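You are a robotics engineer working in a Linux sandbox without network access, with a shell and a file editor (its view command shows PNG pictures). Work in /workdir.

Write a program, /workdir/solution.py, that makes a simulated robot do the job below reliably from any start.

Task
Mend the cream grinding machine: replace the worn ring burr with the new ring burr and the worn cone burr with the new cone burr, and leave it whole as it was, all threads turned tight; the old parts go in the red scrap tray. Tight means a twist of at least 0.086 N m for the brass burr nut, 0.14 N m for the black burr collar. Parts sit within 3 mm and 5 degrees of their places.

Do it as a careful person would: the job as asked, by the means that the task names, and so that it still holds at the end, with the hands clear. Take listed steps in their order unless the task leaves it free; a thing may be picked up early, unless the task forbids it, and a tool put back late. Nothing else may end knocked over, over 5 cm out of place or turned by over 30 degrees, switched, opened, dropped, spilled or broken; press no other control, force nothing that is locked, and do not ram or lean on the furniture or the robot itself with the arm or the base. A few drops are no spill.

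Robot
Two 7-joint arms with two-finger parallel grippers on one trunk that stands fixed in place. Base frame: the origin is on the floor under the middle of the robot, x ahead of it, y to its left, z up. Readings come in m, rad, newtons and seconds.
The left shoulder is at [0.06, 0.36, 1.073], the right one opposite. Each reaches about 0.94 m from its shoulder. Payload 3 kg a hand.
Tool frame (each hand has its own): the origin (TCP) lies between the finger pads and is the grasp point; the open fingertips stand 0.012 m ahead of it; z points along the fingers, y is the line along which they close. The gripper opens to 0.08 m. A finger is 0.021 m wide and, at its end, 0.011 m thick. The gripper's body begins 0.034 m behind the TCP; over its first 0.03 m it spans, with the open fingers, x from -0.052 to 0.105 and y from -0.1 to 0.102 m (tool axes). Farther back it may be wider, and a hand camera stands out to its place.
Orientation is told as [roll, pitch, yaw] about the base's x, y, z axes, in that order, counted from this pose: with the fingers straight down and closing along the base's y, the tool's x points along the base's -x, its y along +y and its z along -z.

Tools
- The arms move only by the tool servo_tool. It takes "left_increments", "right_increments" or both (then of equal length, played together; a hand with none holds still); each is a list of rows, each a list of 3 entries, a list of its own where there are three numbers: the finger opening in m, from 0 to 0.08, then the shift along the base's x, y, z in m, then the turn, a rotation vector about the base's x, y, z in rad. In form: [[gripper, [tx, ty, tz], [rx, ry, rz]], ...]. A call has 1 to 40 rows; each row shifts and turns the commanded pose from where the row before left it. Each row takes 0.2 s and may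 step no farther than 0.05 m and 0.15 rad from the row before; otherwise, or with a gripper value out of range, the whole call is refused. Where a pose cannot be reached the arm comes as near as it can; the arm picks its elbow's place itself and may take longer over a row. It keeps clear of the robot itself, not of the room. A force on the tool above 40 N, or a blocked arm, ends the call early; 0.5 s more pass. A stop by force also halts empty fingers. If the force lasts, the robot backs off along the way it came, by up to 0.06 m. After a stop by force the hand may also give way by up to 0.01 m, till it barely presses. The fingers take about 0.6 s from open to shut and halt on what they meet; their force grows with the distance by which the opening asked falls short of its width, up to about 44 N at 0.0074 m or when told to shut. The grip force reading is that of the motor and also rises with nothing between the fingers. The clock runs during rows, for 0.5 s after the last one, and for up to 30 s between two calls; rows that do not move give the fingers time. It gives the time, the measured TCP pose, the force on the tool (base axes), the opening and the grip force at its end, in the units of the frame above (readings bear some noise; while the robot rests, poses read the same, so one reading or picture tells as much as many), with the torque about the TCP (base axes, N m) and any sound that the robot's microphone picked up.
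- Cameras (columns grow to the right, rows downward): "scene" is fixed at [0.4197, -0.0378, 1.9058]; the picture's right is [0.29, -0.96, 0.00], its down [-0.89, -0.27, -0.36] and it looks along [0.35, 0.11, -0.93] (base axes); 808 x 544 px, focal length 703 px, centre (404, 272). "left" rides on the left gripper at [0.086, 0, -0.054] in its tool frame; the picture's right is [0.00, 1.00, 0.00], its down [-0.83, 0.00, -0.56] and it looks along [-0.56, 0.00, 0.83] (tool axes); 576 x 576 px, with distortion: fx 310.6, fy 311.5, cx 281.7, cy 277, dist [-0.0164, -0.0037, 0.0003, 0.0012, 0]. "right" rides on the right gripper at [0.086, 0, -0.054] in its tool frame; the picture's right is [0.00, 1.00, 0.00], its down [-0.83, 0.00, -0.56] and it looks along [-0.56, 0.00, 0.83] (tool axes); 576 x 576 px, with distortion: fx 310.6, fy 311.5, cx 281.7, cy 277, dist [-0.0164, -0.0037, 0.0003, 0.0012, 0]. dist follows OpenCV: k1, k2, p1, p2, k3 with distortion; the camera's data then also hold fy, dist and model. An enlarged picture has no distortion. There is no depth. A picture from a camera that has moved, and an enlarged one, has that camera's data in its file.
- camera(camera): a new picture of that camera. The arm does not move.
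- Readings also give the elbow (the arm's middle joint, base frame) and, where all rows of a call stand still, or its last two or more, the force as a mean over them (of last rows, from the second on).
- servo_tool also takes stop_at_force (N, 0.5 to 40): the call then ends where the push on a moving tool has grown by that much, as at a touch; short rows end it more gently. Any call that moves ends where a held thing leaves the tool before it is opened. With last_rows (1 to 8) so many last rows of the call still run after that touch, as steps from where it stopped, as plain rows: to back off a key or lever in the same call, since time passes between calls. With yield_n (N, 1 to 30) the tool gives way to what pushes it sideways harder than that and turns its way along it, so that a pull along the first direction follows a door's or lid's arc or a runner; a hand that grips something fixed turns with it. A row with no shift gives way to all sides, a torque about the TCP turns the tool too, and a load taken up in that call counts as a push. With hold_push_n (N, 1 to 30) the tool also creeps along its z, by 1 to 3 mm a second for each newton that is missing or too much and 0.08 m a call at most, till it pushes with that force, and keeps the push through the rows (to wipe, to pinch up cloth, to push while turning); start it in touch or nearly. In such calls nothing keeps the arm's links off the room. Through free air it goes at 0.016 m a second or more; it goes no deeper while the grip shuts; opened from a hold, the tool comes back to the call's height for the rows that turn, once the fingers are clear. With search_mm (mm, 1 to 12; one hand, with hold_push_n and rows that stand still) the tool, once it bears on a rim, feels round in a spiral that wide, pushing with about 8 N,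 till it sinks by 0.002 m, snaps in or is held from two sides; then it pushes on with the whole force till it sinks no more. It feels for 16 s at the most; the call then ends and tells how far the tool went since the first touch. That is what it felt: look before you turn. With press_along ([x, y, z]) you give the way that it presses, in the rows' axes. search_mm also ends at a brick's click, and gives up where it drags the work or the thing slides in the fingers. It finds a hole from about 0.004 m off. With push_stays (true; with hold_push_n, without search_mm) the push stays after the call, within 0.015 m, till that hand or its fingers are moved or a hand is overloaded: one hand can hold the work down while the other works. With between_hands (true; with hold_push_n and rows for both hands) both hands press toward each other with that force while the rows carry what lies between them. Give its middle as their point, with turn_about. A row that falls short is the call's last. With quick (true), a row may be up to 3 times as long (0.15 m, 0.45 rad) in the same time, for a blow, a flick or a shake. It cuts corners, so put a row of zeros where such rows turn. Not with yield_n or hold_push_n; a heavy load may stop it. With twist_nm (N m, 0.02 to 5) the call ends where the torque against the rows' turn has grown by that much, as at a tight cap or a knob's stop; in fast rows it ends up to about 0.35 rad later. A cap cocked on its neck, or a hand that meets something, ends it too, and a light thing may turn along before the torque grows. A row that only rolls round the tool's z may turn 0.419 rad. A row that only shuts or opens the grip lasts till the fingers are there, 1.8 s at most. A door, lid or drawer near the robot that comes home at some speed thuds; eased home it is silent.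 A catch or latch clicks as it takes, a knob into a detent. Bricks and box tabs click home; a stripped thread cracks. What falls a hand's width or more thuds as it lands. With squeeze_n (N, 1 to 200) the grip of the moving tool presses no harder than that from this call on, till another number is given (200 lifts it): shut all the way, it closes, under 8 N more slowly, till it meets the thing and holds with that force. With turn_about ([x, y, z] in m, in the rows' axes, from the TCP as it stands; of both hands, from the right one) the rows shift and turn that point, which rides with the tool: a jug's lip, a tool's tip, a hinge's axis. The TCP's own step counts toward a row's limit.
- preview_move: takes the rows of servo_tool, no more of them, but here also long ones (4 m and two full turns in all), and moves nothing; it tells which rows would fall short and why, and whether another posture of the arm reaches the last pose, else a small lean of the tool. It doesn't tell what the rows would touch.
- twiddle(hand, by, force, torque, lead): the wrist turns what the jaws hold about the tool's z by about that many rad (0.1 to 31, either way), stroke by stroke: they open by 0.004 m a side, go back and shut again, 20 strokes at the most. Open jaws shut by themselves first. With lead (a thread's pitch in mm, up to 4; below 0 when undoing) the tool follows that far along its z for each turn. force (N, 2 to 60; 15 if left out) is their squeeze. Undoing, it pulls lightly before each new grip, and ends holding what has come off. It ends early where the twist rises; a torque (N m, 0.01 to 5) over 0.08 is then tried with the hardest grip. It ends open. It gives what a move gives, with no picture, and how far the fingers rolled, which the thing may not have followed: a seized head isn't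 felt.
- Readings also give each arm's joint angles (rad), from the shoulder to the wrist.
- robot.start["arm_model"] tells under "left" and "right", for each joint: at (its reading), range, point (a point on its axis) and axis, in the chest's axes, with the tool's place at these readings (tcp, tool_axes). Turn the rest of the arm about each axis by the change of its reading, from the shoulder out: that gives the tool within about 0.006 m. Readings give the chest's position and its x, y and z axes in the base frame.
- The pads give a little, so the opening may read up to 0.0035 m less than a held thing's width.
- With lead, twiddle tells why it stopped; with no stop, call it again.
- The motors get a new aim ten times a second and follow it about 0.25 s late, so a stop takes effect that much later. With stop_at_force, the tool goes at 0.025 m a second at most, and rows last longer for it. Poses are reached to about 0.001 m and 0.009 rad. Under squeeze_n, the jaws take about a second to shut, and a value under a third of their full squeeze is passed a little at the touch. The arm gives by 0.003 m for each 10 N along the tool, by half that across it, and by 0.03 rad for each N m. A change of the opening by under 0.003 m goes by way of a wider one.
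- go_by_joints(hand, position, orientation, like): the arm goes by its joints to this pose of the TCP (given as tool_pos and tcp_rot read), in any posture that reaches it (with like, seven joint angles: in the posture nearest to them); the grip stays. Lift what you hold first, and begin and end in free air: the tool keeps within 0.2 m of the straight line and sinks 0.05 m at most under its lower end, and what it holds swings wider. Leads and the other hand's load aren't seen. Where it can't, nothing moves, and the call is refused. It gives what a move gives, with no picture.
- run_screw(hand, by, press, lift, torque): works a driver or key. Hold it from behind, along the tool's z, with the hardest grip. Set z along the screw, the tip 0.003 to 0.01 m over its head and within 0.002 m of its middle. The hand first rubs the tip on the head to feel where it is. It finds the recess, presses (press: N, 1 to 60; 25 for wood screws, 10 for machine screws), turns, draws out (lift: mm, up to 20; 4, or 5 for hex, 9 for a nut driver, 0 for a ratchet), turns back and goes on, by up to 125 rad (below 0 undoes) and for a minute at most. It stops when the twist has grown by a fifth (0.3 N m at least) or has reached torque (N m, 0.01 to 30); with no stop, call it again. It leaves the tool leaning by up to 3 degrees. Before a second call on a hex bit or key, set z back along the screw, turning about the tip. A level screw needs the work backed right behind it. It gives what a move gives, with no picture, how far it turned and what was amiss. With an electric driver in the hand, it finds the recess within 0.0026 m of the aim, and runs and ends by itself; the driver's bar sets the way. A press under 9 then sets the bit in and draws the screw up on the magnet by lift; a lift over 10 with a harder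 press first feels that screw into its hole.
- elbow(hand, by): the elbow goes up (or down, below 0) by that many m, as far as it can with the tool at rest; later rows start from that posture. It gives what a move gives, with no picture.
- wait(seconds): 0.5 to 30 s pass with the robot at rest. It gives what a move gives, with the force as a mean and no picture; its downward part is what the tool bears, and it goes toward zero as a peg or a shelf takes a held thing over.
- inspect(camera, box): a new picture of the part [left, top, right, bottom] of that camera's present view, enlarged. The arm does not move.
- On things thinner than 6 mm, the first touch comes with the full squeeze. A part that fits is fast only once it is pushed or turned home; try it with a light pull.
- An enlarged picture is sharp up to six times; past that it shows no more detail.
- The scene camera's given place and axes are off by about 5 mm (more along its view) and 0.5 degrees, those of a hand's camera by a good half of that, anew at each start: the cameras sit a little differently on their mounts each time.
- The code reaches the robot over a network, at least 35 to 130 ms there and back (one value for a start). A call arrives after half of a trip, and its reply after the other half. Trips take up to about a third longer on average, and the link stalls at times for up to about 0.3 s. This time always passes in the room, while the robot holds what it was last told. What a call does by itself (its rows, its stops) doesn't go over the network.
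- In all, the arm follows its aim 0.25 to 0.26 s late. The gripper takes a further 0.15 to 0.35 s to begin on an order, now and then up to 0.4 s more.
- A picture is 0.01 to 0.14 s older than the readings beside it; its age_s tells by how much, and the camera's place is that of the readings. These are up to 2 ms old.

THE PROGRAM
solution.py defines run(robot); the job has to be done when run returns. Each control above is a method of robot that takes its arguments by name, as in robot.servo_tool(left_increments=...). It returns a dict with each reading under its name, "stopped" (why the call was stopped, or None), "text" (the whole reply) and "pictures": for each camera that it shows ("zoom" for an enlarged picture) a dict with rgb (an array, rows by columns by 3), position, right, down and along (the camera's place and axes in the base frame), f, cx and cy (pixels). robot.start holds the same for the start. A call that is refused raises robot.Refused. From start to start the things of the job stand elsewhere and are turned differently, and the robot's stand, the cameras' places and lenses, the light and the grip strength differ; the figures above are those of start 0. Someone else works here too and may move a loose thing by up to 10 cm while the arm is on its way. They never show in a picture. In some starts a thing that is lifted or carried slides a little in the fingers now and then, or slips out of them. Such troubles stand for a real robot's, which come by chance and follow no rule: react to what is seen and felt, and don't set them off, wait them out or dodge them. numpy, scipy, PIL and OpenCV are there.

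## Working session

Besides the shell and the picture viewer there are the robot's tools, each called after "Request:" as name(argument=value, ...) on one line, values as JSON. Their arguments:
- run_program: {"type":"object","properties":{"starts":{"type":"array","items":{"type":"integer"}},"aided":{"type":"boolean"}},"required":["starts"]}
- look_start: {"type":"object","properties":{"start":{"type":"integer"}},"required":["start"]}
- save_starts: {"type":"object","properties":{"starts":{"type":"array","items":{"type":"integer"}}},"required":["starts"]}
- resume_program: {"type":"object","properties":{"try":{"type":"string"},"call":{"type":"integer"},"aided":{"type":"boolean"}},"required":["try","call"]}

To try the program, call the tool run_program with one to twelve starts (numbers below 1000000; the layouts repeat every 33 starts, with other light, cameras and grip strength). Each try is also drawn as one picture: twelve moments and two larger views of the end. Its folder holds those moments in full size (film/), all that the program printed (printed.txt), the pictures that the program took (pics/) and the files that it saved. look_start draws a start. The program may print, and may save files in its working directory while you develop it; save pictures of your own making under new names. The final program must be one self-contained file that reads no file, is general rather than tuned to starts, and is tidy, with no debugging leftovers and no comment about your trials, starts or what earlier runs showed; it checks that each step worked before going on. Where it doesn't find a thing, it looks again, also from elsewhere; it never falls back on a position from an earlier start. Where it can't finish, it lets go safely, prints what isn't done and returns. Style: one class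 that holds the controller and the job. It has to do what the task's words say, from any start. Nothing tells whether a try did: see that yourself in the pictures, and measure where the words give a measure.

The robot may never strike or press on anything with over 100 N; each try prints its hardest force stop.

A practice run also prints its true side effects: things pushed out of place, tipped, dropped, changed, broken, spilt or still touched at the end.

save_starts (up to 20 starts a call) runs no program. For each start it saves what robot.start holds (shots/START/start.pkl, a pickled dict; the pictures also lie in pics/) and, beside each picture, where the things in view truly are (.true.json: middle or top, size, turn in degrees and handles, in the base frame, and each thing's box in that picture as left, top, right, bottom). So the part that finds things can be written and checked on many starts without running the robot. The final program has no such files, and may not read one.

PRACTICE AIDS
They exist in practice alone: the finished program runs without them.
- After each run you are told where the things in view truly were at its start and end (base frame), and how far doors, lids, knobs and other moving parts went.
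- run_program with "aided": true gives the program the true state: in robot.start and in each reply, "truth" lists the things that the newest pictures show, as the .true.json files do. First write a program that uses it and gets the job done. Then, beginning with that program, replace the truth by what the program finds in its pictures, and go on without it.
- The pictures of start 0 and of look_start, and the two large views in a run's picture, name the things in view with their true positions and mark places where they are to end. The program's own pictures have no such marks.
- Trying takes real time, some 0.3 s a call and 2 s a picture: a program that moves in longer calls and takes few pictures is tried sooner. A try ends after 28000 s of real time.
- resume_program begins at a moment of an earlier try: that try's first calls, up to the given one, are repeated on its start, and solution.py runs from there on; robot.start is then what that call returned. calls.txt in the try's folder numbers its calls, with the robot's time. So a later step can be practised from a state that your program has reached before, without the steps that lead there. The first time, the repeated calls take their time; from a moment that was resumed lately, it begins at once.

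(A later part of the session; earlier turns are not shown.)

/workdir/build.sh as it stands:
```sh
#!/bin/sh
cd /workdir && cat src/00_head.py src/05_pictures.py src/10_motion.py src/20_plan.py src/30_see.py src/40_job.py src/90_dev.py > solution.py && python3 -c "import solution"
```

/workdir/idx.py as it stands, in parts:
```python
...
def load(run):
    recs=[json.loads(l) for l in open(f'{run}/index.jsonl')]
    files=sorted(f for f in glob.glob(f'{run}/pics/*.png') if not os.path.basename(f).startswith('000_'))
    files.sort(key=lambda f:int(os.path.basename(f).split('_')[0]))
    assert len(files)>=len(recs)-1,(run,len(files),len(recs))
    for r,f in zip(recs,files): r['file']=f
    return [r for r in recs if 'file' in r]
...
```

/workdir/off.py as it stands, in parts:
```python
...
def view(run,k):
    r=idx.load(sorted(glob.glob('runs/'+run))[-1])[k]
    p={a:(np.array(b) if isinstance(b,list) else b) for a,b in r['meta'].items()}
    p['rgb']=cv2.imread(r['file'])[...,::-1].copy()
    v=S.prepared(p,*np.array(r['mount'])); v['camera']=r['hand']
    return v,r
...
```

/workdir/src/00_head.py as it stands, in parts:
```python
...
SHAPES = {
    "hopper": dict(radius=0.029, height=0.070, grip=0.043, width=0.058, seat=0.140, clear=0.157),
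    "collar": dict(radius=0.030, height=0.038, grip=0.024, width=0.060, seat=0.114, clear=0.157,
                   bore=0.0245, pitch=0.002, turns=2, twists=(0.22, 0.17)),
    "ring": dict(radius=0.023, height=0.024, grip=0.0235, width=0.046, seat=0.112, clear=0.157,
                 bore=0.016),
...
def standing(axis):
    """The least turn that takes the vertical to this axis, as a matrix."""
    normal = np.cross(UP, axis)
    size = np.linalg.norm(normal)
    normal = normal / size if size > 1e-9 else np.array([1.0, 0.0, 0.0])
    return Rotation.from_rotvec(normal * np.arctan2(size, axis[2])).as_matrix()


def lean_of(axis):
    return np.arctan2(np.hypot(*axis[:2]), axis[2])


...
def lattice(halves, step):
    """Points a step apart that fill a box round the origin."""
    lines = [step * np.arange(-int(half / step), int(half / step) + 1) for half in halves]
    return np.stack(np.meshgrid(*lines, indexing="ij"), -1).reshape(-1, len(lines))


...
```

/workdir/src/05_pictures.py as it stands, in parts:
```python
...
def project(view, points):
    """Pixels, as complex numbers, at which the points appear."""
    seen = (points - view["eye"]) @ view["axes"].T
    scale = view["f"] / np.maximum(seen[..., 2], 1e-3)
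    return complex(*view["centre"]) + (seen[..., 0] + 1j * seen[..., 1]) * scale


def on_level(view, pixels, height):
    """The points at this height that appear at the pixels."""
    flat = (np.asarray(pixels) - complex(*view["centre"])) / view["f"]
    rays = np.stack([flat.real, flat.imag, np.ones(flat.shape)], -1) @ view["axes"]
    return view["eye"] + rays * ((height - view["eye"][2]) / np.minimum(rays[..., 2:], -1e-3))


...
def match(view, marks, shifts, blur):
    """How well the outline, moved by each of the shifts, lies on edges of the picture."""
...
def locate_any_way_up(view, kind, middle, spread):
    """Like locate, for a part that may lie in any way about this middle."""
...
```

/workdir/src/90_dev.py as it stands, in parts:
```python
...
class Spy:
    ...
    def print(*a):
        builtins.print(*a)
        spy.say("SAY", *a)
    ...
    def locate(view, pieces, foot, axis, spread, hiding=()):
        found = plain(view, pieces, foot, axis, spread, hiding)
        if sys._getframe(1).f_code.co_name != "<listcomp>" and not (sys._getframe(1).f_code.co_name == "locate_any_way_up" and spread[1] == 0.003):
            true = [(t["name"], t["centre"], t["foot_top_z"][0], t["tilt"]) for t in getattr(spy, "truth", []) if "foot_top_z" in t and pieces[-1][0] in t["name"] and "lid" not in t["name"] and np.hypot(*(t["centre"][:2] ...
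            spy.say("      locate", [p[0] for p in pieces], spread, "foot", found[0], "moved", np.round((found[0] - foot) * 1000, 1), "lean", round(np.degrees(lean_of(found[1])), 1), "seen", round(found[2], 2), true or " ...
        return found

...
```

```bash
cd /workdir && cat x22.py; cat off.py; cat pv.py; cat c.sh; cat lg.sh; cat plantest.py
```

```text
def mend(self):
    cone = [t for t in self.robot.start["truth"] if t["name"] == "new cone burr"][0]["centre"]
    plans = {(0.606, 0.157): "new ring", (0.672, 0.129): "hopper", (0.596, 0.075): "nut", (0.629, 0.177): "new cone",
             (0.631, 0.047): "collar", (0.75, 0.104): "nut", (0.7, 0.257): "hopper"}
    name = plans[min(plans, key=lambda p: np.hypot(p[0] - cone[0], p[1] - cone[1]))]
    self.survey()
    for other in reversed(OLD_BUILD):
        if name.startswith("new") and other != "hopper":
            break
        self.bring(other, "tray" if other.startswith("worn") else "board")
        if other == name:
            break
    h = shape_of(name)["height"]
    pick_pose, pitches = self.pick_pose, self.righting_pitches

    def wrong_pose(hand, n):
        if n != name:
            return pick_pose(hand, n)
        foot, axis = self.loose[n]
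        self.loose[n] = (foot + axis * h, -axis)
        try:
            return self.righting_pose(hand, n)
        finally:
            self.loose[n] = (foot, axis)

    def wrong_pitches(hand):
        foot, axis = self.in_hand[hand]
        self.in_hand[hand] = (foot, -axis)
        try:
            return pitches(hand)
        finally:
            self.in_hand[hand] = (foot, axis)

    for sign in (-1, 1):
        self.pick_pose, self.righting_pitches = (wrong_pose, wrong_pitches) if sign < 0 else (pick_pose, pitches)
        for _ in range(5):
            hand = self.fetch(name, "board", list(HANDS))
            if self.held[hand]:
                self.put_down(hand, list(HANDS))
            self.blocked = []
            self.find(hand, name)
            print("STATE", name, self.loose[name])
            keep = dict(self.loose)
            foot, axis = keep[name]
            for k, other in zip(range(3), self.viewpoints(np.r_[foot[:2], self.ground(foot)])):
                self.picture(other)
                self.close_up(other, foot + axis * h / 2, np.hypot(shape_of(name)["radius"], h / 2) + 0.018)
            if self.loose[name][1][2] * sign > 0.95:
                break
BurrChange.mend = mend
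import idx, cv2, numpy as np, solution as S, glob
np.set_printoptions(precision=4,suppress=True,linewidth=200)
def view(run,k):
    r=idx.load(sorted(glob.glob('runs/'+run))[-1])[k]
    p={a:(np.array(b) if isinstance(b,list) else b) for a,b in r['meta'].items()}
    p['rgb']=cv2.imread(r['file'])[...,::-1].copy()
    v=S.prepared(p,*np.array(r['mount'])); v['camera']=r['hand']
    return v,r
def draw(v,marks,name=None,col=(0,0,255),im=None):
    im=v['rgb'][...,::-1].copy() if im is None else im
    for q in S.project(v,marks[:,0]): cv2.circle(im,(int(q.real),int(q.imag)),2,col,-1)
    if name: cv2.imwrite(name,im[::-1,::-1])
    return im
# pv.py out cols size run:k run:k ...
import sys, glob, idx, cv2, numpy as np
out,cols,size=sys.argv[1],int(sys.argv[2]),int(sys.argv[3])
ims=[]
for a in sys.argv[4:]:
    run,ks=a.split(':'); run=sorted(glob.glob('runs/'+run))[-1]; recs=idx.load(run)
    for k in ks.split(','):
        r=recs[int(k)]; im=cv2.imread(r['file'])
        if r['hand']!='scene': im=im[::-1,::-1].copy()
        s=size/max(im.shape[:2]); im=cv2.resize(im,None,fx=s,fy=s,interpolation=cv2.INTER_AREA if s<1 else cv2.INTER_CUBIC)
        c=np.zeros((size,size,3),np.uint8); c[:im.shape[0],:im.shape[1]]=im[:size,:size]
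        t=f"{run[5:].replace('start','')}:{k} {r['hand'][0]} {r['tag'].replace('>close_up','').split('>')[-1]}"
        cv2.putText(c,t,(4,14),0,0.45,(0,0,0),3); cv2.putText(c,t,(4,14),0,0.45,(0,255,255),1); ims.append(c)
while len(ims)%cols: ims.append(np.zeros_like(ims[0]))
cv2.imwrite(out,np.vstack([np.hstack(ims[i:i+cols]) for i in range(0,len(ims),cols)]))
#!/bin/bash
# c.sh run first last : compact log lines between two call numbers
f=$(ls -d runs/$1 | tail -1)/log.txt
awk -v a=$2 -v b=$3 '/^  #/{n=substr($1,2)+0} n>=a && n<=b' $f | sed -E "s/(fetch|put_down|lift_off|fit|set_down|pick|find)>([a-z_]+>[a-z_])/\2/; s/(fetch|put_down|lift_off|fit|set_down|pick|find)>([a-z_]+>[a-z_])/\2/; s/>set_fingers//; s/>close_up//; s/; the commanded pose is now the measured one//; s/the force on the tool changed by as much as was asked/F/; s/the torque grew by the amount asked/T/; s/stopped in row/row/; s/ \((left|right) hand\)//; s/\{.*\} //; s/, /,/g; s/\(0\.[0-9]*,0\.[0-9]*,0\.[0-9]*\) foot/foot/; s/ burr//g; s/^ +//" | cut -c1-${W:-200}
#!/bin/bash
# lg.sh run-glob  from-pattern  nlines  [all]
f=$(ls -d runs/$1 | tail -1)/log.txt
if [ -n "$4" ]; then grep -m1 -A100000 -- "$2" $f; else grep -m1 -A100000 -- "$2" $f | grep -v "^  #[0-9]* [0-9.]* "; fi | sed "s/(0\.[0-9]*, 0\.[0-9]*, 0\.[0-9]*) foot/foot/; s/close_up//; s/ burr//g" | head -$3 | cut -c1-${W:-230}
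import pickle, json, time, sys, numpy as np, solution as S
np.set_printoptions(precision=3,suppress=True,linewidth=200)
class R: Refused=Exception
TRUE = {"hopper": "bean hopper", "collar": "black burr collar", "new ring": "new ring burr", "new cone": "new cone burr"}
def setup(i):
    r=R(); r.start=pickle.load(open(f'shots/{i}/start.pkl','rb'))
    T={}
    for c in ['scene','left','right']:
        for t in json.load(open(f'shots/{i}/pics/000_{c}.true.json'))['things']: T[t['name']]=t
    j=S.BurrChange(r)
    foot=lambda n: np.r_[T[TRUE[n]]['centre'][:2],T[TRUE[n]]['foot_top_z'][0]]
    j.machine=foot('collar')-0.114*S.UP; j.tray=np.array(T['scrap']['top'])-0.004*S.UP
    j.board=j.machine+(0.02,0,0)
    for n in('new ring','new cone'):
        t=T[TRUE[n]]
        if t['tilt']>3:
            a=np.radians(t['tilt']); axis=np.array([-np.sin(a),0,np.cos(a)])
            j.loose[n]=(np.array(t['centre'])-0.012*axis,axis)
        else: j.loose[n]=(foot(n),S.UP)
    return j
def hold(j,h,n):
    j.held[h]=n; j.in_hand[h]=(np.array([0,0,S.shape_of(n)['grip']]),np.array([0,0,-1.]))
if __name__=='__main__':
  for i in (map(int,sys.argv[1:]) if len(sys.argv)>1 else range(33)):
    j=setup(i)
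    t0=time.time(); out=[]
    f=j.fitters(); h=f[-1]
    for n in reversed(S.OLD_BUILD):
        j.fitted.remove(n); hold(j,h,n)
        if n.startswith('worn'):
            if h!='right':
                p=j.free_spot(h,n,['right']); out.append(('stage',(p-np.r_[j.machine,0,0,0])[[0,1,5]].round(2).tolist()))
            hold(j,'right',n)
            p=j.tray_pose('right',n); ref=j.tray
        else: p=j.free_spot(h,n,f); ref=j.machine
        if p is None: out.append((n,None)); continue
        j.loose[n]=(np.r_[p[:2],j.ground(p[:3])],S.UP); out.append((n,(p-np.r_[ref,0,0,0])[[0,1,3,4,5]].round(3).tolist()))
    o2=[]
    for n in S.NEW_BUILD:
        o={hh:j.pick_pose(hh,n) for hh in S.HANDS}
        o2.append((n,{k[0]:(round(float(v[0]),3),v[1][3:5].round(1).tolist()) for k,v in o.items() if v}))
        if not any(o[hh] for hh in f) and any(o.values()):
            hh=[k for k in o if o[k]][0]; hold(j,hh,n); p=j.free_spot(hh,n,f)
            j.loose[n]=(np.r_[p[:2],j.ground(p[:3])],S.UP)
            o={hh:j.pick_pose(hh,n) for hh in f}
            o2.append(('over',(p[:2]-j.machine[:2]).round(2).tolist(),{k[0]:(round(float(v[0]),3),v[1][3:5].round(1).tolist()) for k,v in o.items() if v}))
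        j.loose.pop(n); j.fitted.append(n)
    print(i,j.machine[:2],f,f'{time.time()-t0:.1f}s',[o for o in out if o[0].startswith(("worn","stage")) or o[1] is None],'\n     ',[o for o in o2 if o[0] in('new cone','new ring','over') or not o[1]],flush=True)
```

```bash
cd /workdir && for r in 3 11; do echo == $r; grep -n -E "SAY|BEGIN|PIC|locate|->" runs/022_start$r/log.txt | sed -n '/FLIP/,$p' | cut -c1-230 | head -70; done
```

```text
== 3
== 11
```

```bash
cd /workdir && sh build.sh; for r in 3 11; do echo == $r; grep -E "SAY|PIC" runs/022_start$r/log.txt | sed -n '/STATE/,$p' | cut -c1-150 | head -60; done
```

```text
== 3
SAY STATE nut (array([0.64  , 0.2704, 0.7622]), array([0.9858, 0.1653, 0.028 ]))
  #231 PIC 40 left left _run_code>mend>picture
  #232 PIC 41 left zoom _run_code>mend>close_up
  #234 PIC 42 left left _run_code>mend>picture
  #235 PIC 43 left zoom _run_code>mend>close_up
  #238 PIC 44 right right _run_code>mend>picture
  #239 PIC 45 right zoom _run_code>mend>close_up
  #243 PIC 46 left zoom approach>look_at>close_up
  #245 PIC 47 left zoom approach>look_at>close_up
  #256 PIC 48 left zoom set_down>look_in_hand>close_up
  #261 PIC 49 left zoom find>look_at>close_up
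SAY STATE nut (array([0.8079, 0.1899, 0.7645]), array([ 0.0106,  0.236 , -0.9717]))
  #263 PIC 50 left left _run_code>mend>picture
  #264 PIC 51 left zoom _run_code>mend>close_up
  #266 PIC 52 left left _run_code>mend>picture
  #267 PIC 53 left zoom _run_code>mend>close_up
  #270 PIC 54 right right _run_code>mend>picture
  #271 PIC 55 right zoom _run_code>mend>close_up
  #275 PIC 56 left zoom approach>look_at>close_up
  #277 PIC 57 left zoom approach>look_at>close_up
  #278 PIC 58 left zoom find>look_at>close_up cpu16.0
  #280 PIC 59 left left search>spot_part>picture
  #281 PIC 60 left zoom spot_part>look_at>close_up
SAY STATE nut (array([0.8103, 0.1901, 0.7518]), array([-0.1132,  0.0215,  0.9933]))
  #283 PIC 61 left left _run_code>mend>picture
  #284 PIC 62 left zoom _run_code>mend>close_up
  #286 PIC 63 left left _run_code>mend>picture
  #287 PIC 64 left zoom _run_code>mend>close_up
  #290 PIC 65 right right _run_code>mend>picture
  #291 PIC 66 right zoom _run_code>mend>close_up
SAY not done: the worn cone to the tray, the new cone to the machine, the nut to the machine, the new ring to the machine, the collar to the machine, 
== 11
SAY STATE nut (array([0.8093, 0.1513, 0.7613]), array([-0.8338,  0.5518,  0.0145]))
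  #220 PIC 39 left left _run_code>mend>picture
  #221 PIC 40 left zoom _run_code>mend>close_up
  #224 PIC 41 right right _run_code>mend>picture
  #225 PIC 42 right zoom _run_code>mend>close_up
  #227 PIC 43 right right _run_code>mend>picture
  #228 PIC 44 right zoom _run_code>mend>close_up
  #232 PIC 45 left zoom approach>look_at>close_up
  #243 PIC 46 left zoom set_down>look_in_hand>close_up
  #248 PIC 47 left zoom find>look_at>close_up
SAY STATE nut (array([0.8116, 0.1381, 0.7614]), array([-0.4844,  0.8747,  0.0176]))
  #250 PIC 48 left left _run_code>mend>picture
  #251 PIC 49 left zoom _run_code>mend>close_up
  #254 PIC 50 right right _run_code>mend>picture
  #255 PIC 51 right zoom _run_code>mend>close_up
  #257 PIC 52 right right _run_code>mend>picture
  #258 PIC 53 right zoom _run_code>mend>close_up
  #262 PIC 54 left zoom approach>look_at>close_up
  #277 PIC 55 left zoom set_down>look_in_hand>close_up
  #282 PIC 56 left zoom find>look_at>close_up
SAY STATE nut (array([0.8109, 0.1386, 0.7617]), array([-0.4914,  0.8708,  0.014 ]))
  #284 PIC 57 left left _run_code>mend>picture
  #285 PIC 58 left zoom _run_code>mend>close_up
  #288 PIC 59 right right _run_code>mend>picture
  #289 PIC 60 right zoom _run_code>mend>close_up
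  #291 PIC 61 right right _run_code>mend>picture
  #292 PIC 62 right zoom _run_code>mend>close_up
  #296 PIC 63 left zoom approach>look_at>close_up
  #312 PIC 64 left zoom set_down>look_in_hand>close_up
  #317 PIC 65 left zoom find>look_at>close_up
SAY STATE nut (array([0.8146, 0.1381, 0.762 ]), array([-0.5139,  0.8577,  0.0156]))
  #319 PIC 66 left left _run_code>mend>picture
  #320 PIC 67 left zoom _run_code>mend>close_up
  #323 PIC 68 right right _run_code>mend>picture
  #324 PIC 69 right zoom _run_code>mend>close_up
  #326 PIC 70 right right _run_code>mend>picture
  #327 PIC 71 right zoom _run_code>mend>close_up
  #331 PIC 72 left zoom approach>look_at>close_up
  #344 PIC 73 left zoom set_down>look_in_hand>close_up
  #349 PIC 74 left zoom find>look_at>close_up
SAY STATE nut (array([0.8091, 0.1381, 0.7615]), array([-0.4884,  0.8724,  0.0172]))
  #351 PIC 75 left left _run_code>mend>picture
  #352 PIC 76 left zoom _run_code>mend>close_up
  #355 PIC 77 right right _run_code>mend>picture
  #356 PIC 78 right zoom _run_code>mend>close_up
  #358 PIC 79 right right _run_code>mend>picture
  #359 PIC 80 right zoom _run_code>mend>close_up
  #363 PIC 81 left zoom approach>look_at>close_up
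  #376 PIC 82 left zoom set_down>look_in_hand>close_up
  #381 PIC 83 left zoom find>look_at>close_up
SAY STATE nut (array([0.8054, 0.1552, 0.7522]), array([0., 0., 1.]))
  #383 PIC 84 left left _run_code>mend>picture
  #384 PIC 85 left zoom _run_code>mend>close_up
  #387 PIC 86 right right _run_code>mend>picture
  #388 PIC 87 right zoom _run_code>mend>close_up
  #390 PIC 88 right right _run_code>mend>picture
  #391 PIC 89 right zoom _run_code>mend>close_up
SAY not done: the worn cone to the tray, the new cone to the machine, the nut to the machine, the new ring to the machine, the collar to the machine, 
```

```bash
cd /workdir && python3 pv.py v.png 4 380 022_start3:49,51,53,55,56,57,58,60 022_start11:83,85,87,89 022_start3:41,43,46,48
```

```text
(no output)
```

View /workdir/v.png

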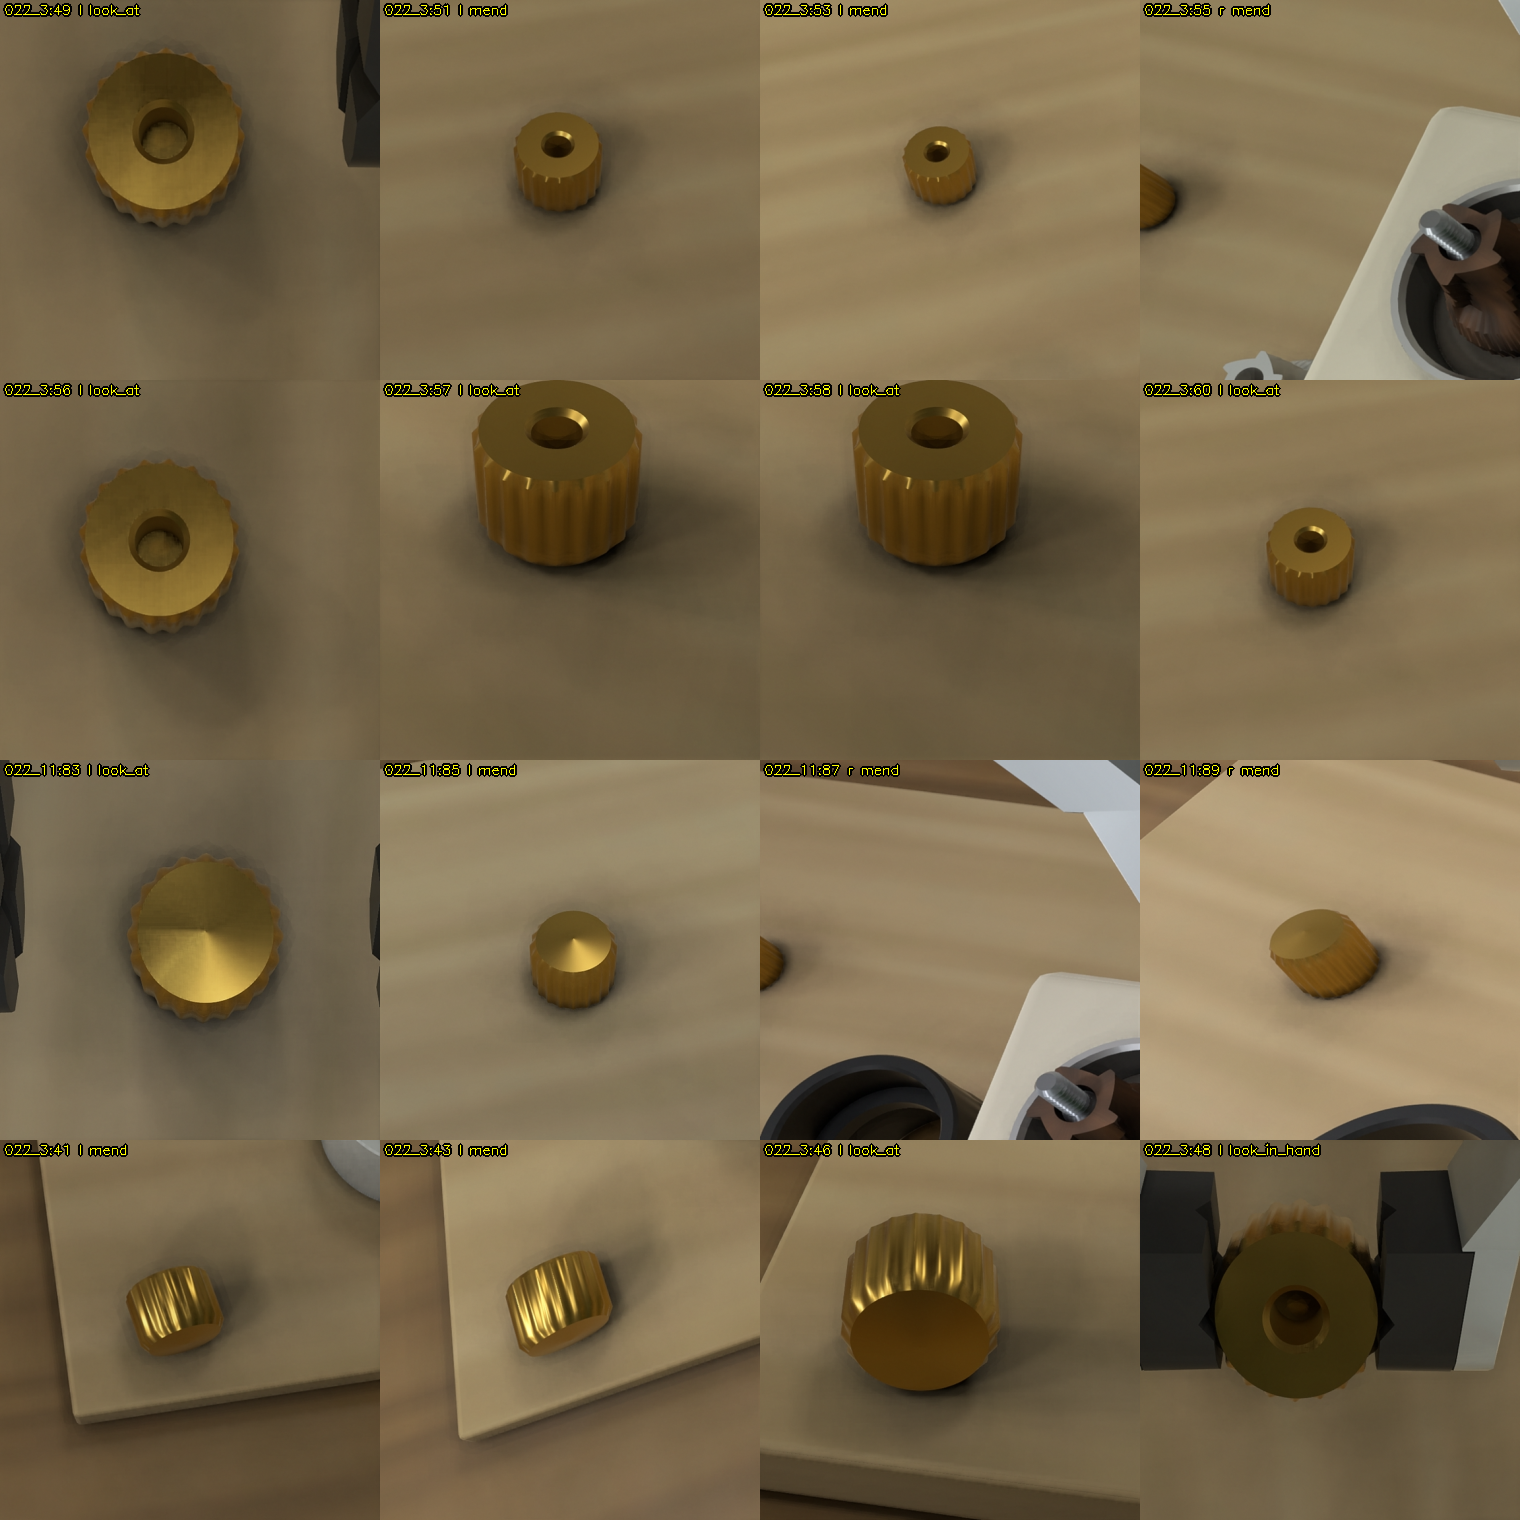

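```bash
cd /workdir && grep -E "SAY|PIC" runs/022_start8/log.txt | cut -c1-150 | tail -42
```

```text
  #125 PIC 44 left zoom _run_code>mend>close_up
  #128 PIC 45 left zoom approach>look_at>close_up
  #138 PIC 46 left zoom set_down>look_in_hand>close_up
  #143 PIC 47 left zoom find>look_at>close_up
SAY STATE new ring (array([0.7306, 0.1535, 0.7754]), array([-0.6908,  0.7228, -0.0199]))
  #146 PIC 48 right right _run_code>mend>picture
  #147 PIC 49 right zoom _run_code>mend>close_up
  #150 PIC 50 left left _run_code>mend>picture
  #151 PIC 51 left zoom _run_code>mend>close_up
  #153 PIC 52 left left _run_code>mend>picture
  #154 PIC 53 left zoom _run_code>mend>close_up
  #157 PIC 54 left zoom approach>look_at>close_up
  #168 PIC 55 left zoom set_down>look_in_hand>close_up
  #173 PIC 56 left zoom find>look_at>close_up
SAY STATE new ring (array([0.7291, 0.1566, 0.7752]), array([-0.6918,  0.7219, -0.0196]))
  #176 PIC 57 right right _run_code>mend>picture
  #177 PIC 58 right zoom _run_code>mend>close_up
  #180 PIC 59 left left _run_code>mend>picture
  #181 PIC 60 left zoom _run_code>mend>close_up
  #183 PIC 61 left left _run_code>mend>picture
  #184 PIC 62 left zoom _run_code>mend>close_up
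  #187 PIC 63 left zoom approach>look_at>close_up
  #197 PIC 64 left zoom set_down>look_in_hand>close_up
  #202 PIC 65 left zoom find>look_at>close_up
SAY STATE new ring (array([0.7278, 0.1557, 0.7755]), array([-0.6882,  0.7253, -0.0195]))
  #204 PIC 66 left left _run_code>mend>picture
  #205 PIC 67 left zoom _run_code>mend>close_up
  #208 PIC 68 right right _run_code>mend>picture
  #209 PIC 69 right zoom _run_code>mend>close_up
  #212 PIC 70 left left _run_code>mend>picture
  #213 PIC 71 left zoom _run_code>mend>close_up
  #216 PIC 72 left zoom approach>look_at>close_up
  #224 PIC 73 left zoom set_down>look_in_hand>close_up
  #229 PIC 74 left zoom find>look_at>close_up
SAY STATE new ring (array([0.7238, 0.1693, 0.7522]), array([0., 0., 1.]))
  #231 PIC 75 left left _run_code>mend>picture
  #232 PIC 76 left zoom _run_code>mend>close_up
  #234 PIC 77 left left _run_code>mend>picture
  #235 PIC 78 left zoom _run_code>mend>close_up
  #238 PIC 79 right right _run_code>mend>picture
  #239 PIC 80 right zoom _run_code>mend>close_up
SAY not done: the worn ring to the tray, the worn cone to the tray, the new cone to the machine, the new ring to the machine, the hopper to the machin
```

```bash
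cd /workdir && python3 pv.py v.png 4 380 022_start8:45,46,47,49,51,53,54,55,72,73,74,76,78,80,26,28
```

```text
(no output)
```

View /workdir/v.png

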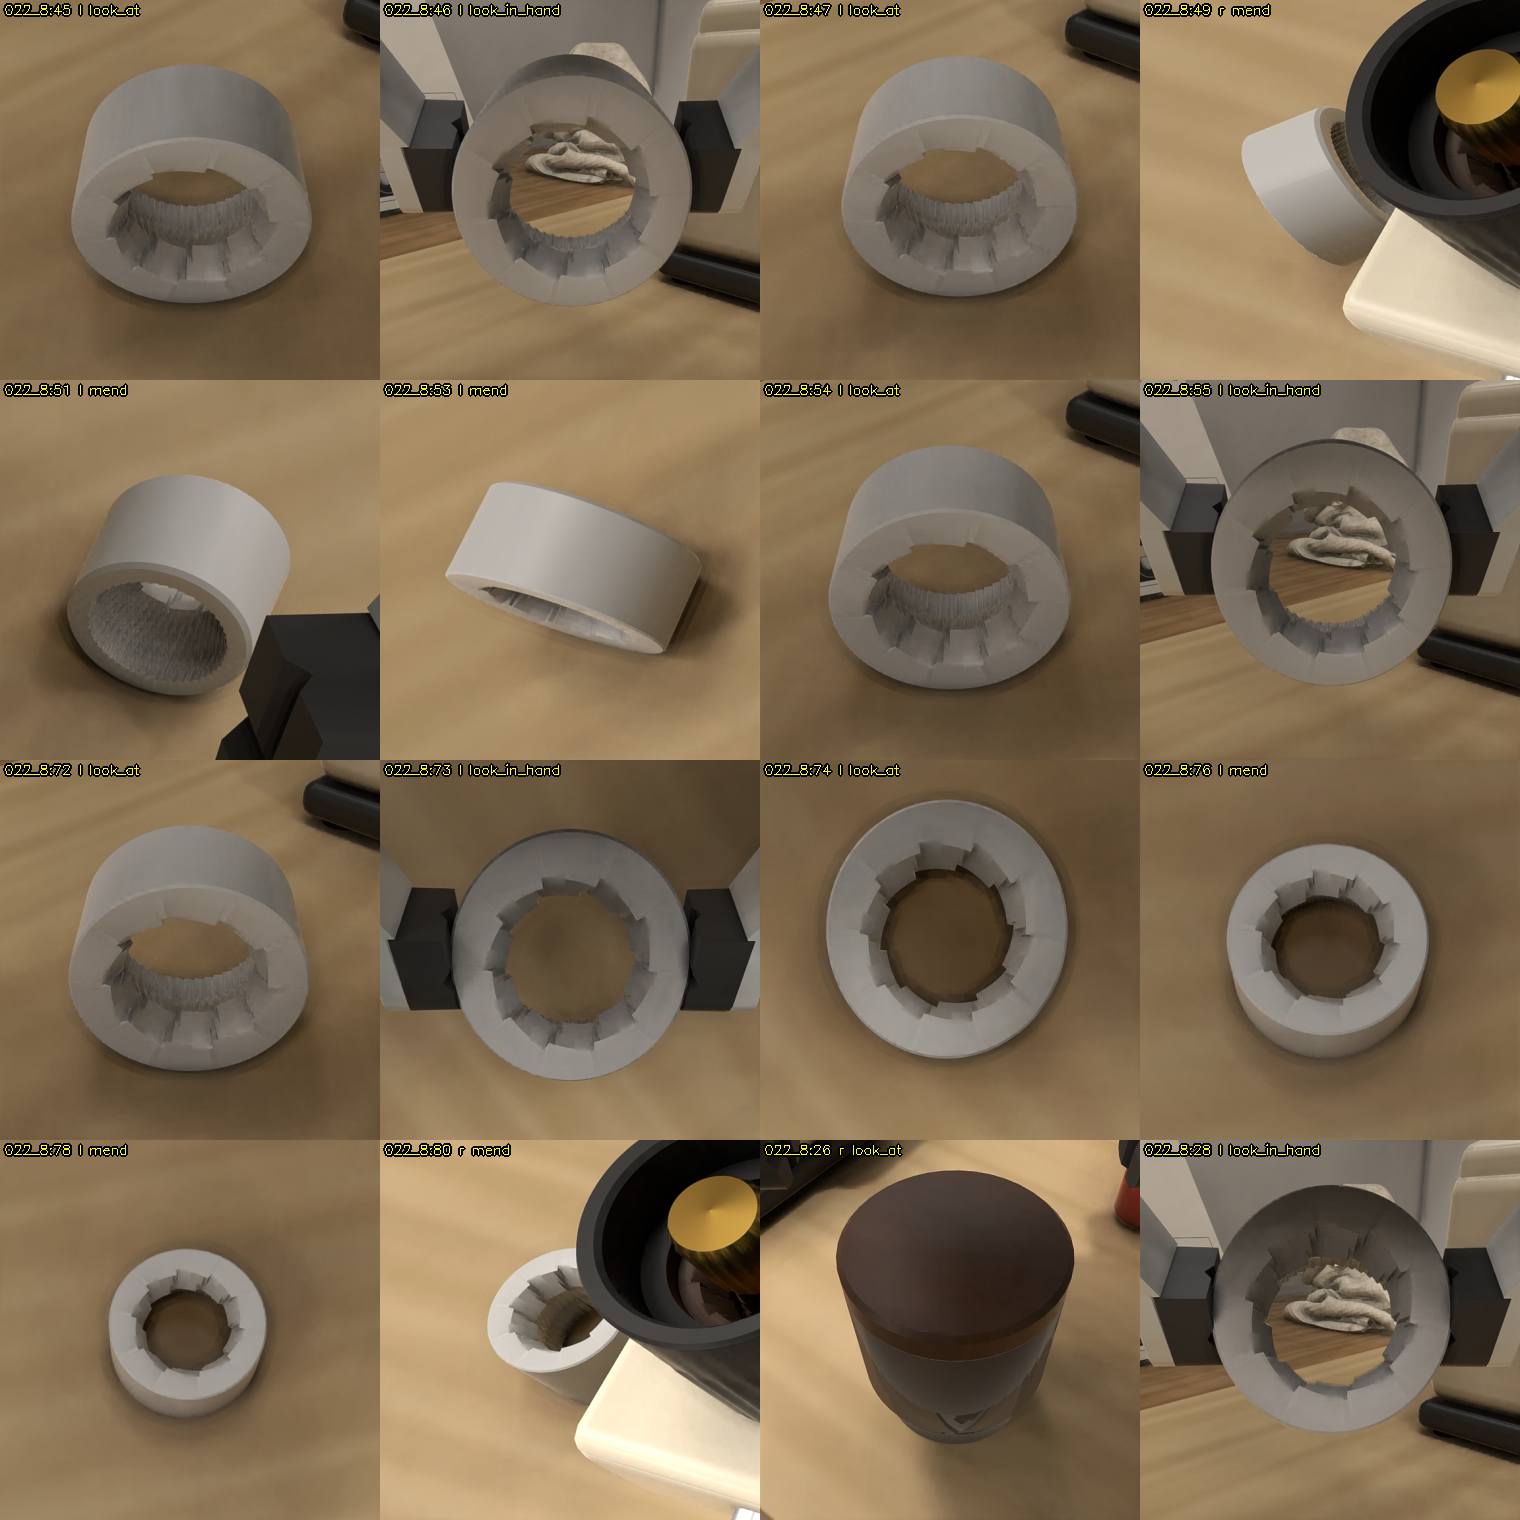

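```bash
cd /workdir && cat idx.py && python3 - <<'E'
import idx
r=idx.load('runs/022_start3')[49]
print([t for t in r['truth'] if 'nut' in t['name']])
E
cat > t22.py <<'E'
import off, idx, glob, numpy as np, solution as S, pickle, base64, sys, time
def mouth(view, kind, foot, axis, r):
    h=S.SHAPES[kind]['height']
    if (view['eye']-foot-axis*h/2)@axis>0: end,n=foot+axis*h,axis
    else: end,n=foot,-axis
    c=(view['eye']-end)@n/np.linalg.norm(view['eye']-end)
    a=np.linspace(0,2*np.pi,60,endpoint=False)[:,None]+[0,0.01]
    marks=end+np.stack([r*np.cos(a),r*np.sin(a),0*a],-1)@S.standing(n).T
    px=np.linalg.norm(view['eye']-end)/view['f']
    shifts=S.lattice((0.0012,0.0012,0),0.0003)@view['axes']
    blur=2.5 if 0.0004/px>2 else 1.2
    return c,S.match(view,marks,shifts,blur).max(), end is foot
for run in sorted(glob.glob('runs/022*')):
    for k,r in enumerate(idx.load(run)):
        if r['kind']!='zoom' or not any(t in r['tag'] for t in('look_at>','mend>close','in_hand')): continue
        v,r=off.view(run[5:],k)
        c=S.on_level(v,complex(*v['rgb'].shape[1::-1])/2,0.765)
        for t in r['truth']:
            kind='nut' if 'nut' in t['name'] else 'ring' if 'ring burr' in t['name'] else None
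            if not kind or 'centre' not in t: continue
            mid=np.array(t['centre']); p=S.project(v,mid)
            if abs(p-complex(*v['rgb'].shape[1::-1])/2)>0.3*v['rgb'].shape[0] or (mid[2]>0.85 and 'in_hand' not in r['tag']): continue
            h=S.SHAPES[kind]['height']
            if t['tilt']<3 : foot,axis,seen=S.locate(v,[(kind,0.)],mid-S.UP*h/2,S.UP,(0.002,0.002,0.05))
            else: foot,axis,seen=S.locate_any_way_up(v,kind,mid,0.002)
            rs=(0.003,0.0038) if kind=='nut' else (0.017,0.0175,0.018)
            m=[mouth(v,kind,foot,axis,x) for x in rs]
            print(run[10:],k,t['name'][:9],'tilt',t['tilt'],'lean',round(np.degrees(S.lean_of(axis))),'seen %.2f'%seen,'cos %.2f'%m[0][0],'foot' if m[0][2] else 'top ',np.round([x[1] for x in m],2),flush=True)
E
timeout 550 python3 t22.py
```

```text
import json, glob, os, numpy as np, cv2
def load(run):
    recs=[json.loads(l) for l in open(f'{run}/index.jsonl')]
    files=sorted(f for f in glob.glob(f'{run}/pics/*.png') if not os.path.basename(f).startswith('000_'))
    files.sort(key=lambda f:int(os.path.basename(f).split('_')[0]))
    assert len(files)>=len(recs)-1,(run,len(files),len(recs))
    for r,f in zip(recs,files): r['file']=f
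    return [r for r in recs if 'file' in r]
if __name__=='__main__':
    import sys
    for r in load(sys.argv[1]): print(r['k'],r['call'],r['hand'],r['tag'],r['file'].split('/')[-1])
[{'name': 'brass burr nut', 'centre': [0.808, 0.19, 0.76], 'size': [0.021, 0.021, 0.016], 'yaw': -73.0, 'tilt': 180, 'foot_top_z': [0.752, 0.768]}, {'name': 'walnut hopper lid', 'centre': [0.699, -0.207, 0.815], 'size': [0.058, 0.058, 0.014], 'yaw': -85.0, 'tilt': 0, 'foot_top_z': [0.808, 0.822]}]
tart11 21 new ring  tilt 0 lean 1 seen 1.00 cos 0.99 top  [0.22 0.15 0.09]
tart11 26 walnut ho tilt 0 lean 0 seen 0.18 cos 0.74 top  [0.05 0.05]
tart11 31 worn ring tilt 0 lean 0 seen 0.91 cos 0.53 top  [0.19 0.18 0.16]
tart11 32 worn ring tilt 0 lean 0 seen 0.96 cos 0.80 top  [0.19 0.12 0.09]
tart11 34 brass bur tilt 1 lean 0 seen 0.84 cos 0.52 top  [0.03 0.  ]
tart11 35 brass bur tilt 0 lean 1 seen 0.89 cos 0.80 top  [-0.06 -0.11]
tart11 36 brass bur tilt 0 lean 0 seen 0.78 cos 0.99 top  [-0.14 -0.16]
tart11 37 brass bur tilt 66 lean 69 seen 0.68 cos 0.99 top  [-0.11 -0.11]
tart11 38 brass bur tilt 90 lean 89 seen 0.91 cos 0.76 top  [0.01 0.03]
tart11 40 brass bur tilt 90 lean 90 seen 0.93 cos 0.50 top  [0.34 0.37]
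tart11 44 brass bur tilt 90 lean 78 seen 0.74 cos 0.17 top  [0.22 0.21]
tart11 45 brass bur tilt 90 lean 90 seen 0.93 cos 0.47 top  [0.21 0.27]
tart11 46 brass bur tilt 113 lean 112 seen 0.89 cos 0.70 top  [0.04 0.02]
tart11 47 brass bur tilt 90 lean 89 seen 0.93 cos 0.72 top  [0.01 0.01]
tart11 49 brass bur tilt 90 lean 39 seen 0.77 cos 0.46 top  [0.27 0.36]
tart11 53 brass bur tilt 90 lean 55 seen 0.81 cos 0.47 top  [0.04 0.02]
tart11 54 brass bur tilt 90 lean 90 seen 0.95 cos 0.53 top  [0.11 0.09]
tart11 55 brass bur tilt 106 lean 106 seen 0.83 cos 0.78 top  [0.02 0.01]
tart11 56 brass bur tilt 90 lean 89 seen 0.92 cos 0.72 top  [0.01 0.02]
tart11 58 brass bur tilt 90 lean 39 seen 0.75 cos 0.47 top  [0.26 0.39]
tart11 62 brass bur tilt 90 lean 89 seen 0.72 cos 0.48 top  [0.47 0.64]
tart11 63 brass bur tilt 90 lean 89 seen 0.96 cos 0.55 top  [0.09 0.06]
tart11 64 brass bur tilt 107 lean 107 seen 0.80 cos 0.76 top  [0.04 0.  ]
tart11 65 brass bur tilt 90 lean 89 seen 0.94 cos 0.72 top  [0.01 0.03]
tart11 67 brass bur tilt 90 lean 28 seen 0.72 cos 0.67 top  [0.23 0.29]
tart11 71 brass bur tilt 90 lean 58 seen 0.78 cos 0.45 top  [0.04 0.11]
tart11 72 brass bur tilt 90 lean 89 seen 0.93 cos 0.62 top  [0.02 0.  ]
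tart11 73 brass bur tilt 101 lean 101 seen 0.83 cos 0.85 top  [0.02 0.03]
tart11 74 brass bur tilt 90 lean 89 seen 0.92 cos 0.73 top  [0.01 0.01]
tart11 76 brass bur tilt 90 lean 40 seen 0.77 cos 0.45 top  [0.29 0.37]
tart11 80 brass bur tilt 90 lean 88 seen 0.72 cos 0.48 top  [0.43 0.63]
tart11 81 brass bur tilt 90 lean 89 seen 0.92 cos 0.72 top  [-0.01 -0.01]
tart11 82 brass bur tilt 30 lean 31 seen 0.75 cos 0.93 top  [-0.11 -0.13]
tart11 83 brass bur tilt 0 lean 2 seen 0.80 cos 0.99 top  [-0.17 -0.17]
tart11 85 brass bur tilt 0 lean 1 seen 0.96 cos 0.83 top  [-0.11 -0.14]
tart11 89 brass bur tilt 0 lean 0 seen 0.96 cos 0.59 top  [ 0.02 -0.02]
tart13 21 new ring  tilt 0 lean 0 seen 0.98 cos 0.86 top  [0.23 0.17 0.09]
tart13 25 walnut ho tilt 0 lean 2 seen 0.35 cos 0.20 top  [0.28 0.27]
tart13 26 walnut ho tilt 0 lean 1 seen 0.18 cos 0.73 top  [0.01 0.01]
tart14 21 new ring  tilt 0 lean 0 seen 0.98 cos 0.83 top  [0.15 0.12 0.06]
tart14 26 walnut ho tilt 0 lean 0 seen 0.18 cos 0.73 top  [0.08 0.05]
tart14 28 new ring  tilt 0 lean 1 seen 0.38 cos 0.19 top  [-0.01  0.02  0.01]
tart3 21 new ring  tilt 0 lean 0 seen 0.99 cos 0.93 top  [0.18 0.13 0.08]
tart3 26 walnut ho tilt 0 lean 1 seen 0.19 cos 0.73 top  [0.07 0.06]
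tart3 32 worn ring tilt 8 lean 8 seen 0.88 cos 0.50 top  [0.27 0.22 0.17]
tart3 33 worn ring tilt 0 lean 1 seen 0.93 cos 0.74 top  [0.2  0.15 0.14]
tart3 35 brass bur tilt 0 lean 1 seen 0.81 cos 0.53 top  [0.03 0.  ]
tart3 36 brass bur tilt 0 lean 1 seen 0.86 cos 0.80 top  [-0.15 -0.2 ]
tart3 37 brass bur tilt 0 lean 0 seen 0.89 cos 0.72 top  [-0.08 -0.11]
tart3 38 brass bur tilt 63 lean 57 seen 0.60 cos 0.47 top  [0.28 0.25]
tart3 39 brass bur tilt 90 lean 90 seen 0.78 cos -0.00 top  [0.74 0.74]
tart3 41 brass bur tilt 90 lean 38 seen 0.71 cos 0.87 top  [0.15 0.19]
tart3 43 brass bur tilt 90 lean 51 seen 0.73 cos 0.42 top  [0.33 0.3 ]
tart3 46 brass bur tilt 90 lean 89 seen 0.93 cos 0.73 top  [0.05 0.03]
tart3 47 brass bur tilt 90 lean 85 seen 0.73 cos 0.66 foot [0.42 0.51]
tart3 48 brass bur tilt 150 lean 150 seen 0.75 cos 0.95 foot [0.43 0.55]
tart3 49 brass bur tilt 180 lean 166 seen 0.83 cos 1.00 foot [0.52 0.5 ]
tart3 51 brass bur tilt 180 lean 8 seen 0.83 cos 0.88 top  [0.63 0.65]
tart3 53 brass bur tilt 180 lean 8 seen 0.81 cos 0.87 top  [0.62 0.58]
tart3 56 brass bur tilt 180 lean 172 seen 0.75 cos 1.00 foot [0.46 0.55]
tart3 57 brass bur tilt 180 lean 7 seen 0.66 cos 0.72 top  [0.37 0.54]
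tart3 58 brass bur tilt 180 lean 6 seen 0.65 cos 0.72 top  [0.38 0.53]
tart3 60 brass bur tilt 180 lean 8 seen 0.84 cos 0.87 top  [0.63 0.65]
tart3 62 brass bur tilt 180 lean 8 seen 0.83 cos 0.88 top  [0.62 0.66]
```

```bash
cd /workdir && cp -r src old/src_1705 && cat > prof2.py <<'E'
import cProfile, pstats, sys, runpy
sys.argv=['plantest.py','3']
cProfile.run("runpy.run_path('plantest.py',run_name='__main__')",'/tmp/p.out')
pstats.Stats('/tmp/p.out').sort_stats('cumtime').print_stats('solution|rotation',18)
E
python3 prof2.py | cut -c1-150 | tail -28; W=330 ./c.sh 022_start13 193 198; W=330 ./c.sh 022_start9 193 197
```

```text
         1407791 function calls (1392886 primitive calls) in 14.182 seconds

   Ordered by: cumulative time
   List reduced from 2220 to 53 due to restriction <'solution|rotation'>
   List reduced from 53 to 18 due to restriction <18>

   ncalls  tottime  percall  cumtime  percall filename:lineno(function)
      242    0.026    0.000   12.153    0.050 /workdir/solution.py:728(handiest)
      222    0.050    0.000   11.840    0.053 /workdir/solution.py:691(room)
      759    6.363    0.008   11.252    0.015 /workdir/solution.py:678(distance)
        2    0.003    0.001    6.888    3.444 /workdir/solution.py:882(tray_pose)
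        3    0.002    0.001    5.349    1.783 /workdir/solution.py:858(free_spot)
       28    0.001    0.000    3.040    0.109 /workdir/solution.py:745(pick_pose)
        3    0.004    0.001    2.024    0.675 /workdir/solution.py:834(spot_merits)
       27    0.000    0.000    1.979    0.073 /workdir/solution.py:844(<genexpr>)
    18681    0.628    0.000    0.828    0.000 /workdir/solution.py:99(turned)
        1    0.000    0.000    0.619    0.619 /workdir/solution.py:1(<module>)
      154    0.012    0.000    0.609    0.004 /workdir/solution.py:722(placing_poses)
     1817    0.050    0.000    0.559    0.000 /workdir/solution.py:88(tool_axes)
     1817    0.486    0.000    0.509    0.000 /workdir/solution.py:84(rotation)
      473    0.322    0.001    0.487    0.001 /workdir/solution.py:620(hand_points)
       88    0.073    0.001    0.476    0.005 /workdir/solution.py:713(poses_at)
      398    0.083    0.000    0.476    0.001 /workdir/solution.py:629(load_points)
      720    0.037    0.000    0.335    0.000 /workdir/solution.py:591(wrist)
      154    0.004    0.000    0.334    0.002 /workdir/solution.py:634(lowest)


#193 PIC 57 right right _run_code>mend>picture
#194 PIC 58 right zoom _run_code>mend
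BEGIN pick right collar
#195 375.6 approach r n1 p[0.8536,-0.0515,0.9591] e[-0.0,-1.0,-0.9] r[0.003,0.552,-2.812] F[0.13,0.09,0.39] T0.0 E[0.37,-0.34,1.17] w0.0801 g0.1  
#196 378.4 approach>go r n11 p[0.661,-0.3414,0.8441] e[-0.0,4.2,-0.7] r[0.0,-0.184,-3.028] F[-3.02,-3.71,-1.15] T0.0 E[0.3,-0.5,1.24] w0.0801 g0.1  the right forearm leant on something,up to 25 N | row 11: the arm was blocked (forearm on something outside)
#197 PIC 59 right zoom look_at
locate ['collar'] foot [ 0.6385 -0.3469  0.7811] moved [-3.4  0.8  2.3] lean 90.0 seen 0.89 [('black collar',[0.658,-0.345,0.782],0.74,90)]
-> has_colour ['collar'] True
-> look_at ['right','collar'] True
SAY STATE collar (array([ 0.6385,-0.3469, 0.7811]),array([ 0.9964, 0.0853,-0.0005]))
#198 380.1 look_over>go>go r n26 p[0.6599,-0.3411,0.8445] e[239.8,69.0,-258.4] r[0.0,-0.187,-3.04] F[0.6,-0.4,0.4] T-0.01 E[0.3,-0.51,1.24] w0.0801 g0.1  the right forearm leant on something,up to 32 N | row 2: the arm was blocked
#193 379.2 close_on>back_up r n7 p[0.6602,-0.2602,0.8526] e[0.5,0.5,-0.2] r[0.0,0.798,0.339] F[-0.49,-0.2,0.33] T0.03 E[0.35,-0.24,1.15] w0.08 g0.1  
#194 PIC 77 right zoom look_at
locate ['hopper'] foot [ 0.6439 -0.2675  0.8143] moved [ 0.  -1.   0.6] lean 158.4 seen 0.57 
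-> has_colour ['hopper'] True
locate ['hopper'] foot [ 0.6657 -0.2686  0.8143] moved [ 0.5 -0.6 -0.9] lean 169.4 seen 0.6 
-> has_colour ['hopper'] True
-> look_at ['right','hopper'] True
SAY STATE hopper (array([ 0.6439,-0.2675, 0.8143]),array([ 0.3344, 0.1554,-0.9295]))
#195 387.4 look_over>go>go r n11 p[0.4498,-0.3879,1.0701] e[29.6,22.0,-33.0] r[-0.014,0.094,0.045] F[-0.3,-0.1,0.1] T-0.01 E[0.01,-0.49,1.37] w0.08 g0.0  the right forearm leant on something,up to 52 N | row 10: the arm was blocked cpu5.0
#196 390.2 viewpoints>look_over>go l n11 p[0.6583,0.167,1.0093] e[-2.9,-0.8,-3.5] r[-0.007,0.002,-0.313] F[0.55,-0.67,0.15] T0.01 E[0.22,0.3,1.35] w0.0803 g0.1  
#197 PIC 78 left left _run_code>mend>picture
```

```bash
cd /workdir && ls runs/022_start13 runs/022_start13/film | head -40; python3 - <<'E'
import cv2,glob,numpy as np
a=[cv2.imread(f) for f in ['runs/022_start13/pics/000_scene.png','runs/022_start9/pics/000_scene.png']]
f=sorted(glob.glob('runs/022_start13/film/*'))
b=[cv2.resize(cv2.imread(x),(808,544)) for x in (f[-4],sorted(glob.glob('runs/022_start9/film/*'))[-4])]
cv2.imwrite('v.png',np.vstack([np.hstack(a),np.hstack(b)]))
E
```

```text
runs/022_start13:
calls.txt
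film
film.png
index.jsonl
log.txt
pics
printed.txt
solution.py

runs/022_start13/film:
00_0s.png
01_20s.png
02_47s.png
03_73s.png
04_96s.png
05_124s.png
06_149s.png
07_189s.png
08_236s.png
09_300s.png
10_378s.png
11_457s.png
```

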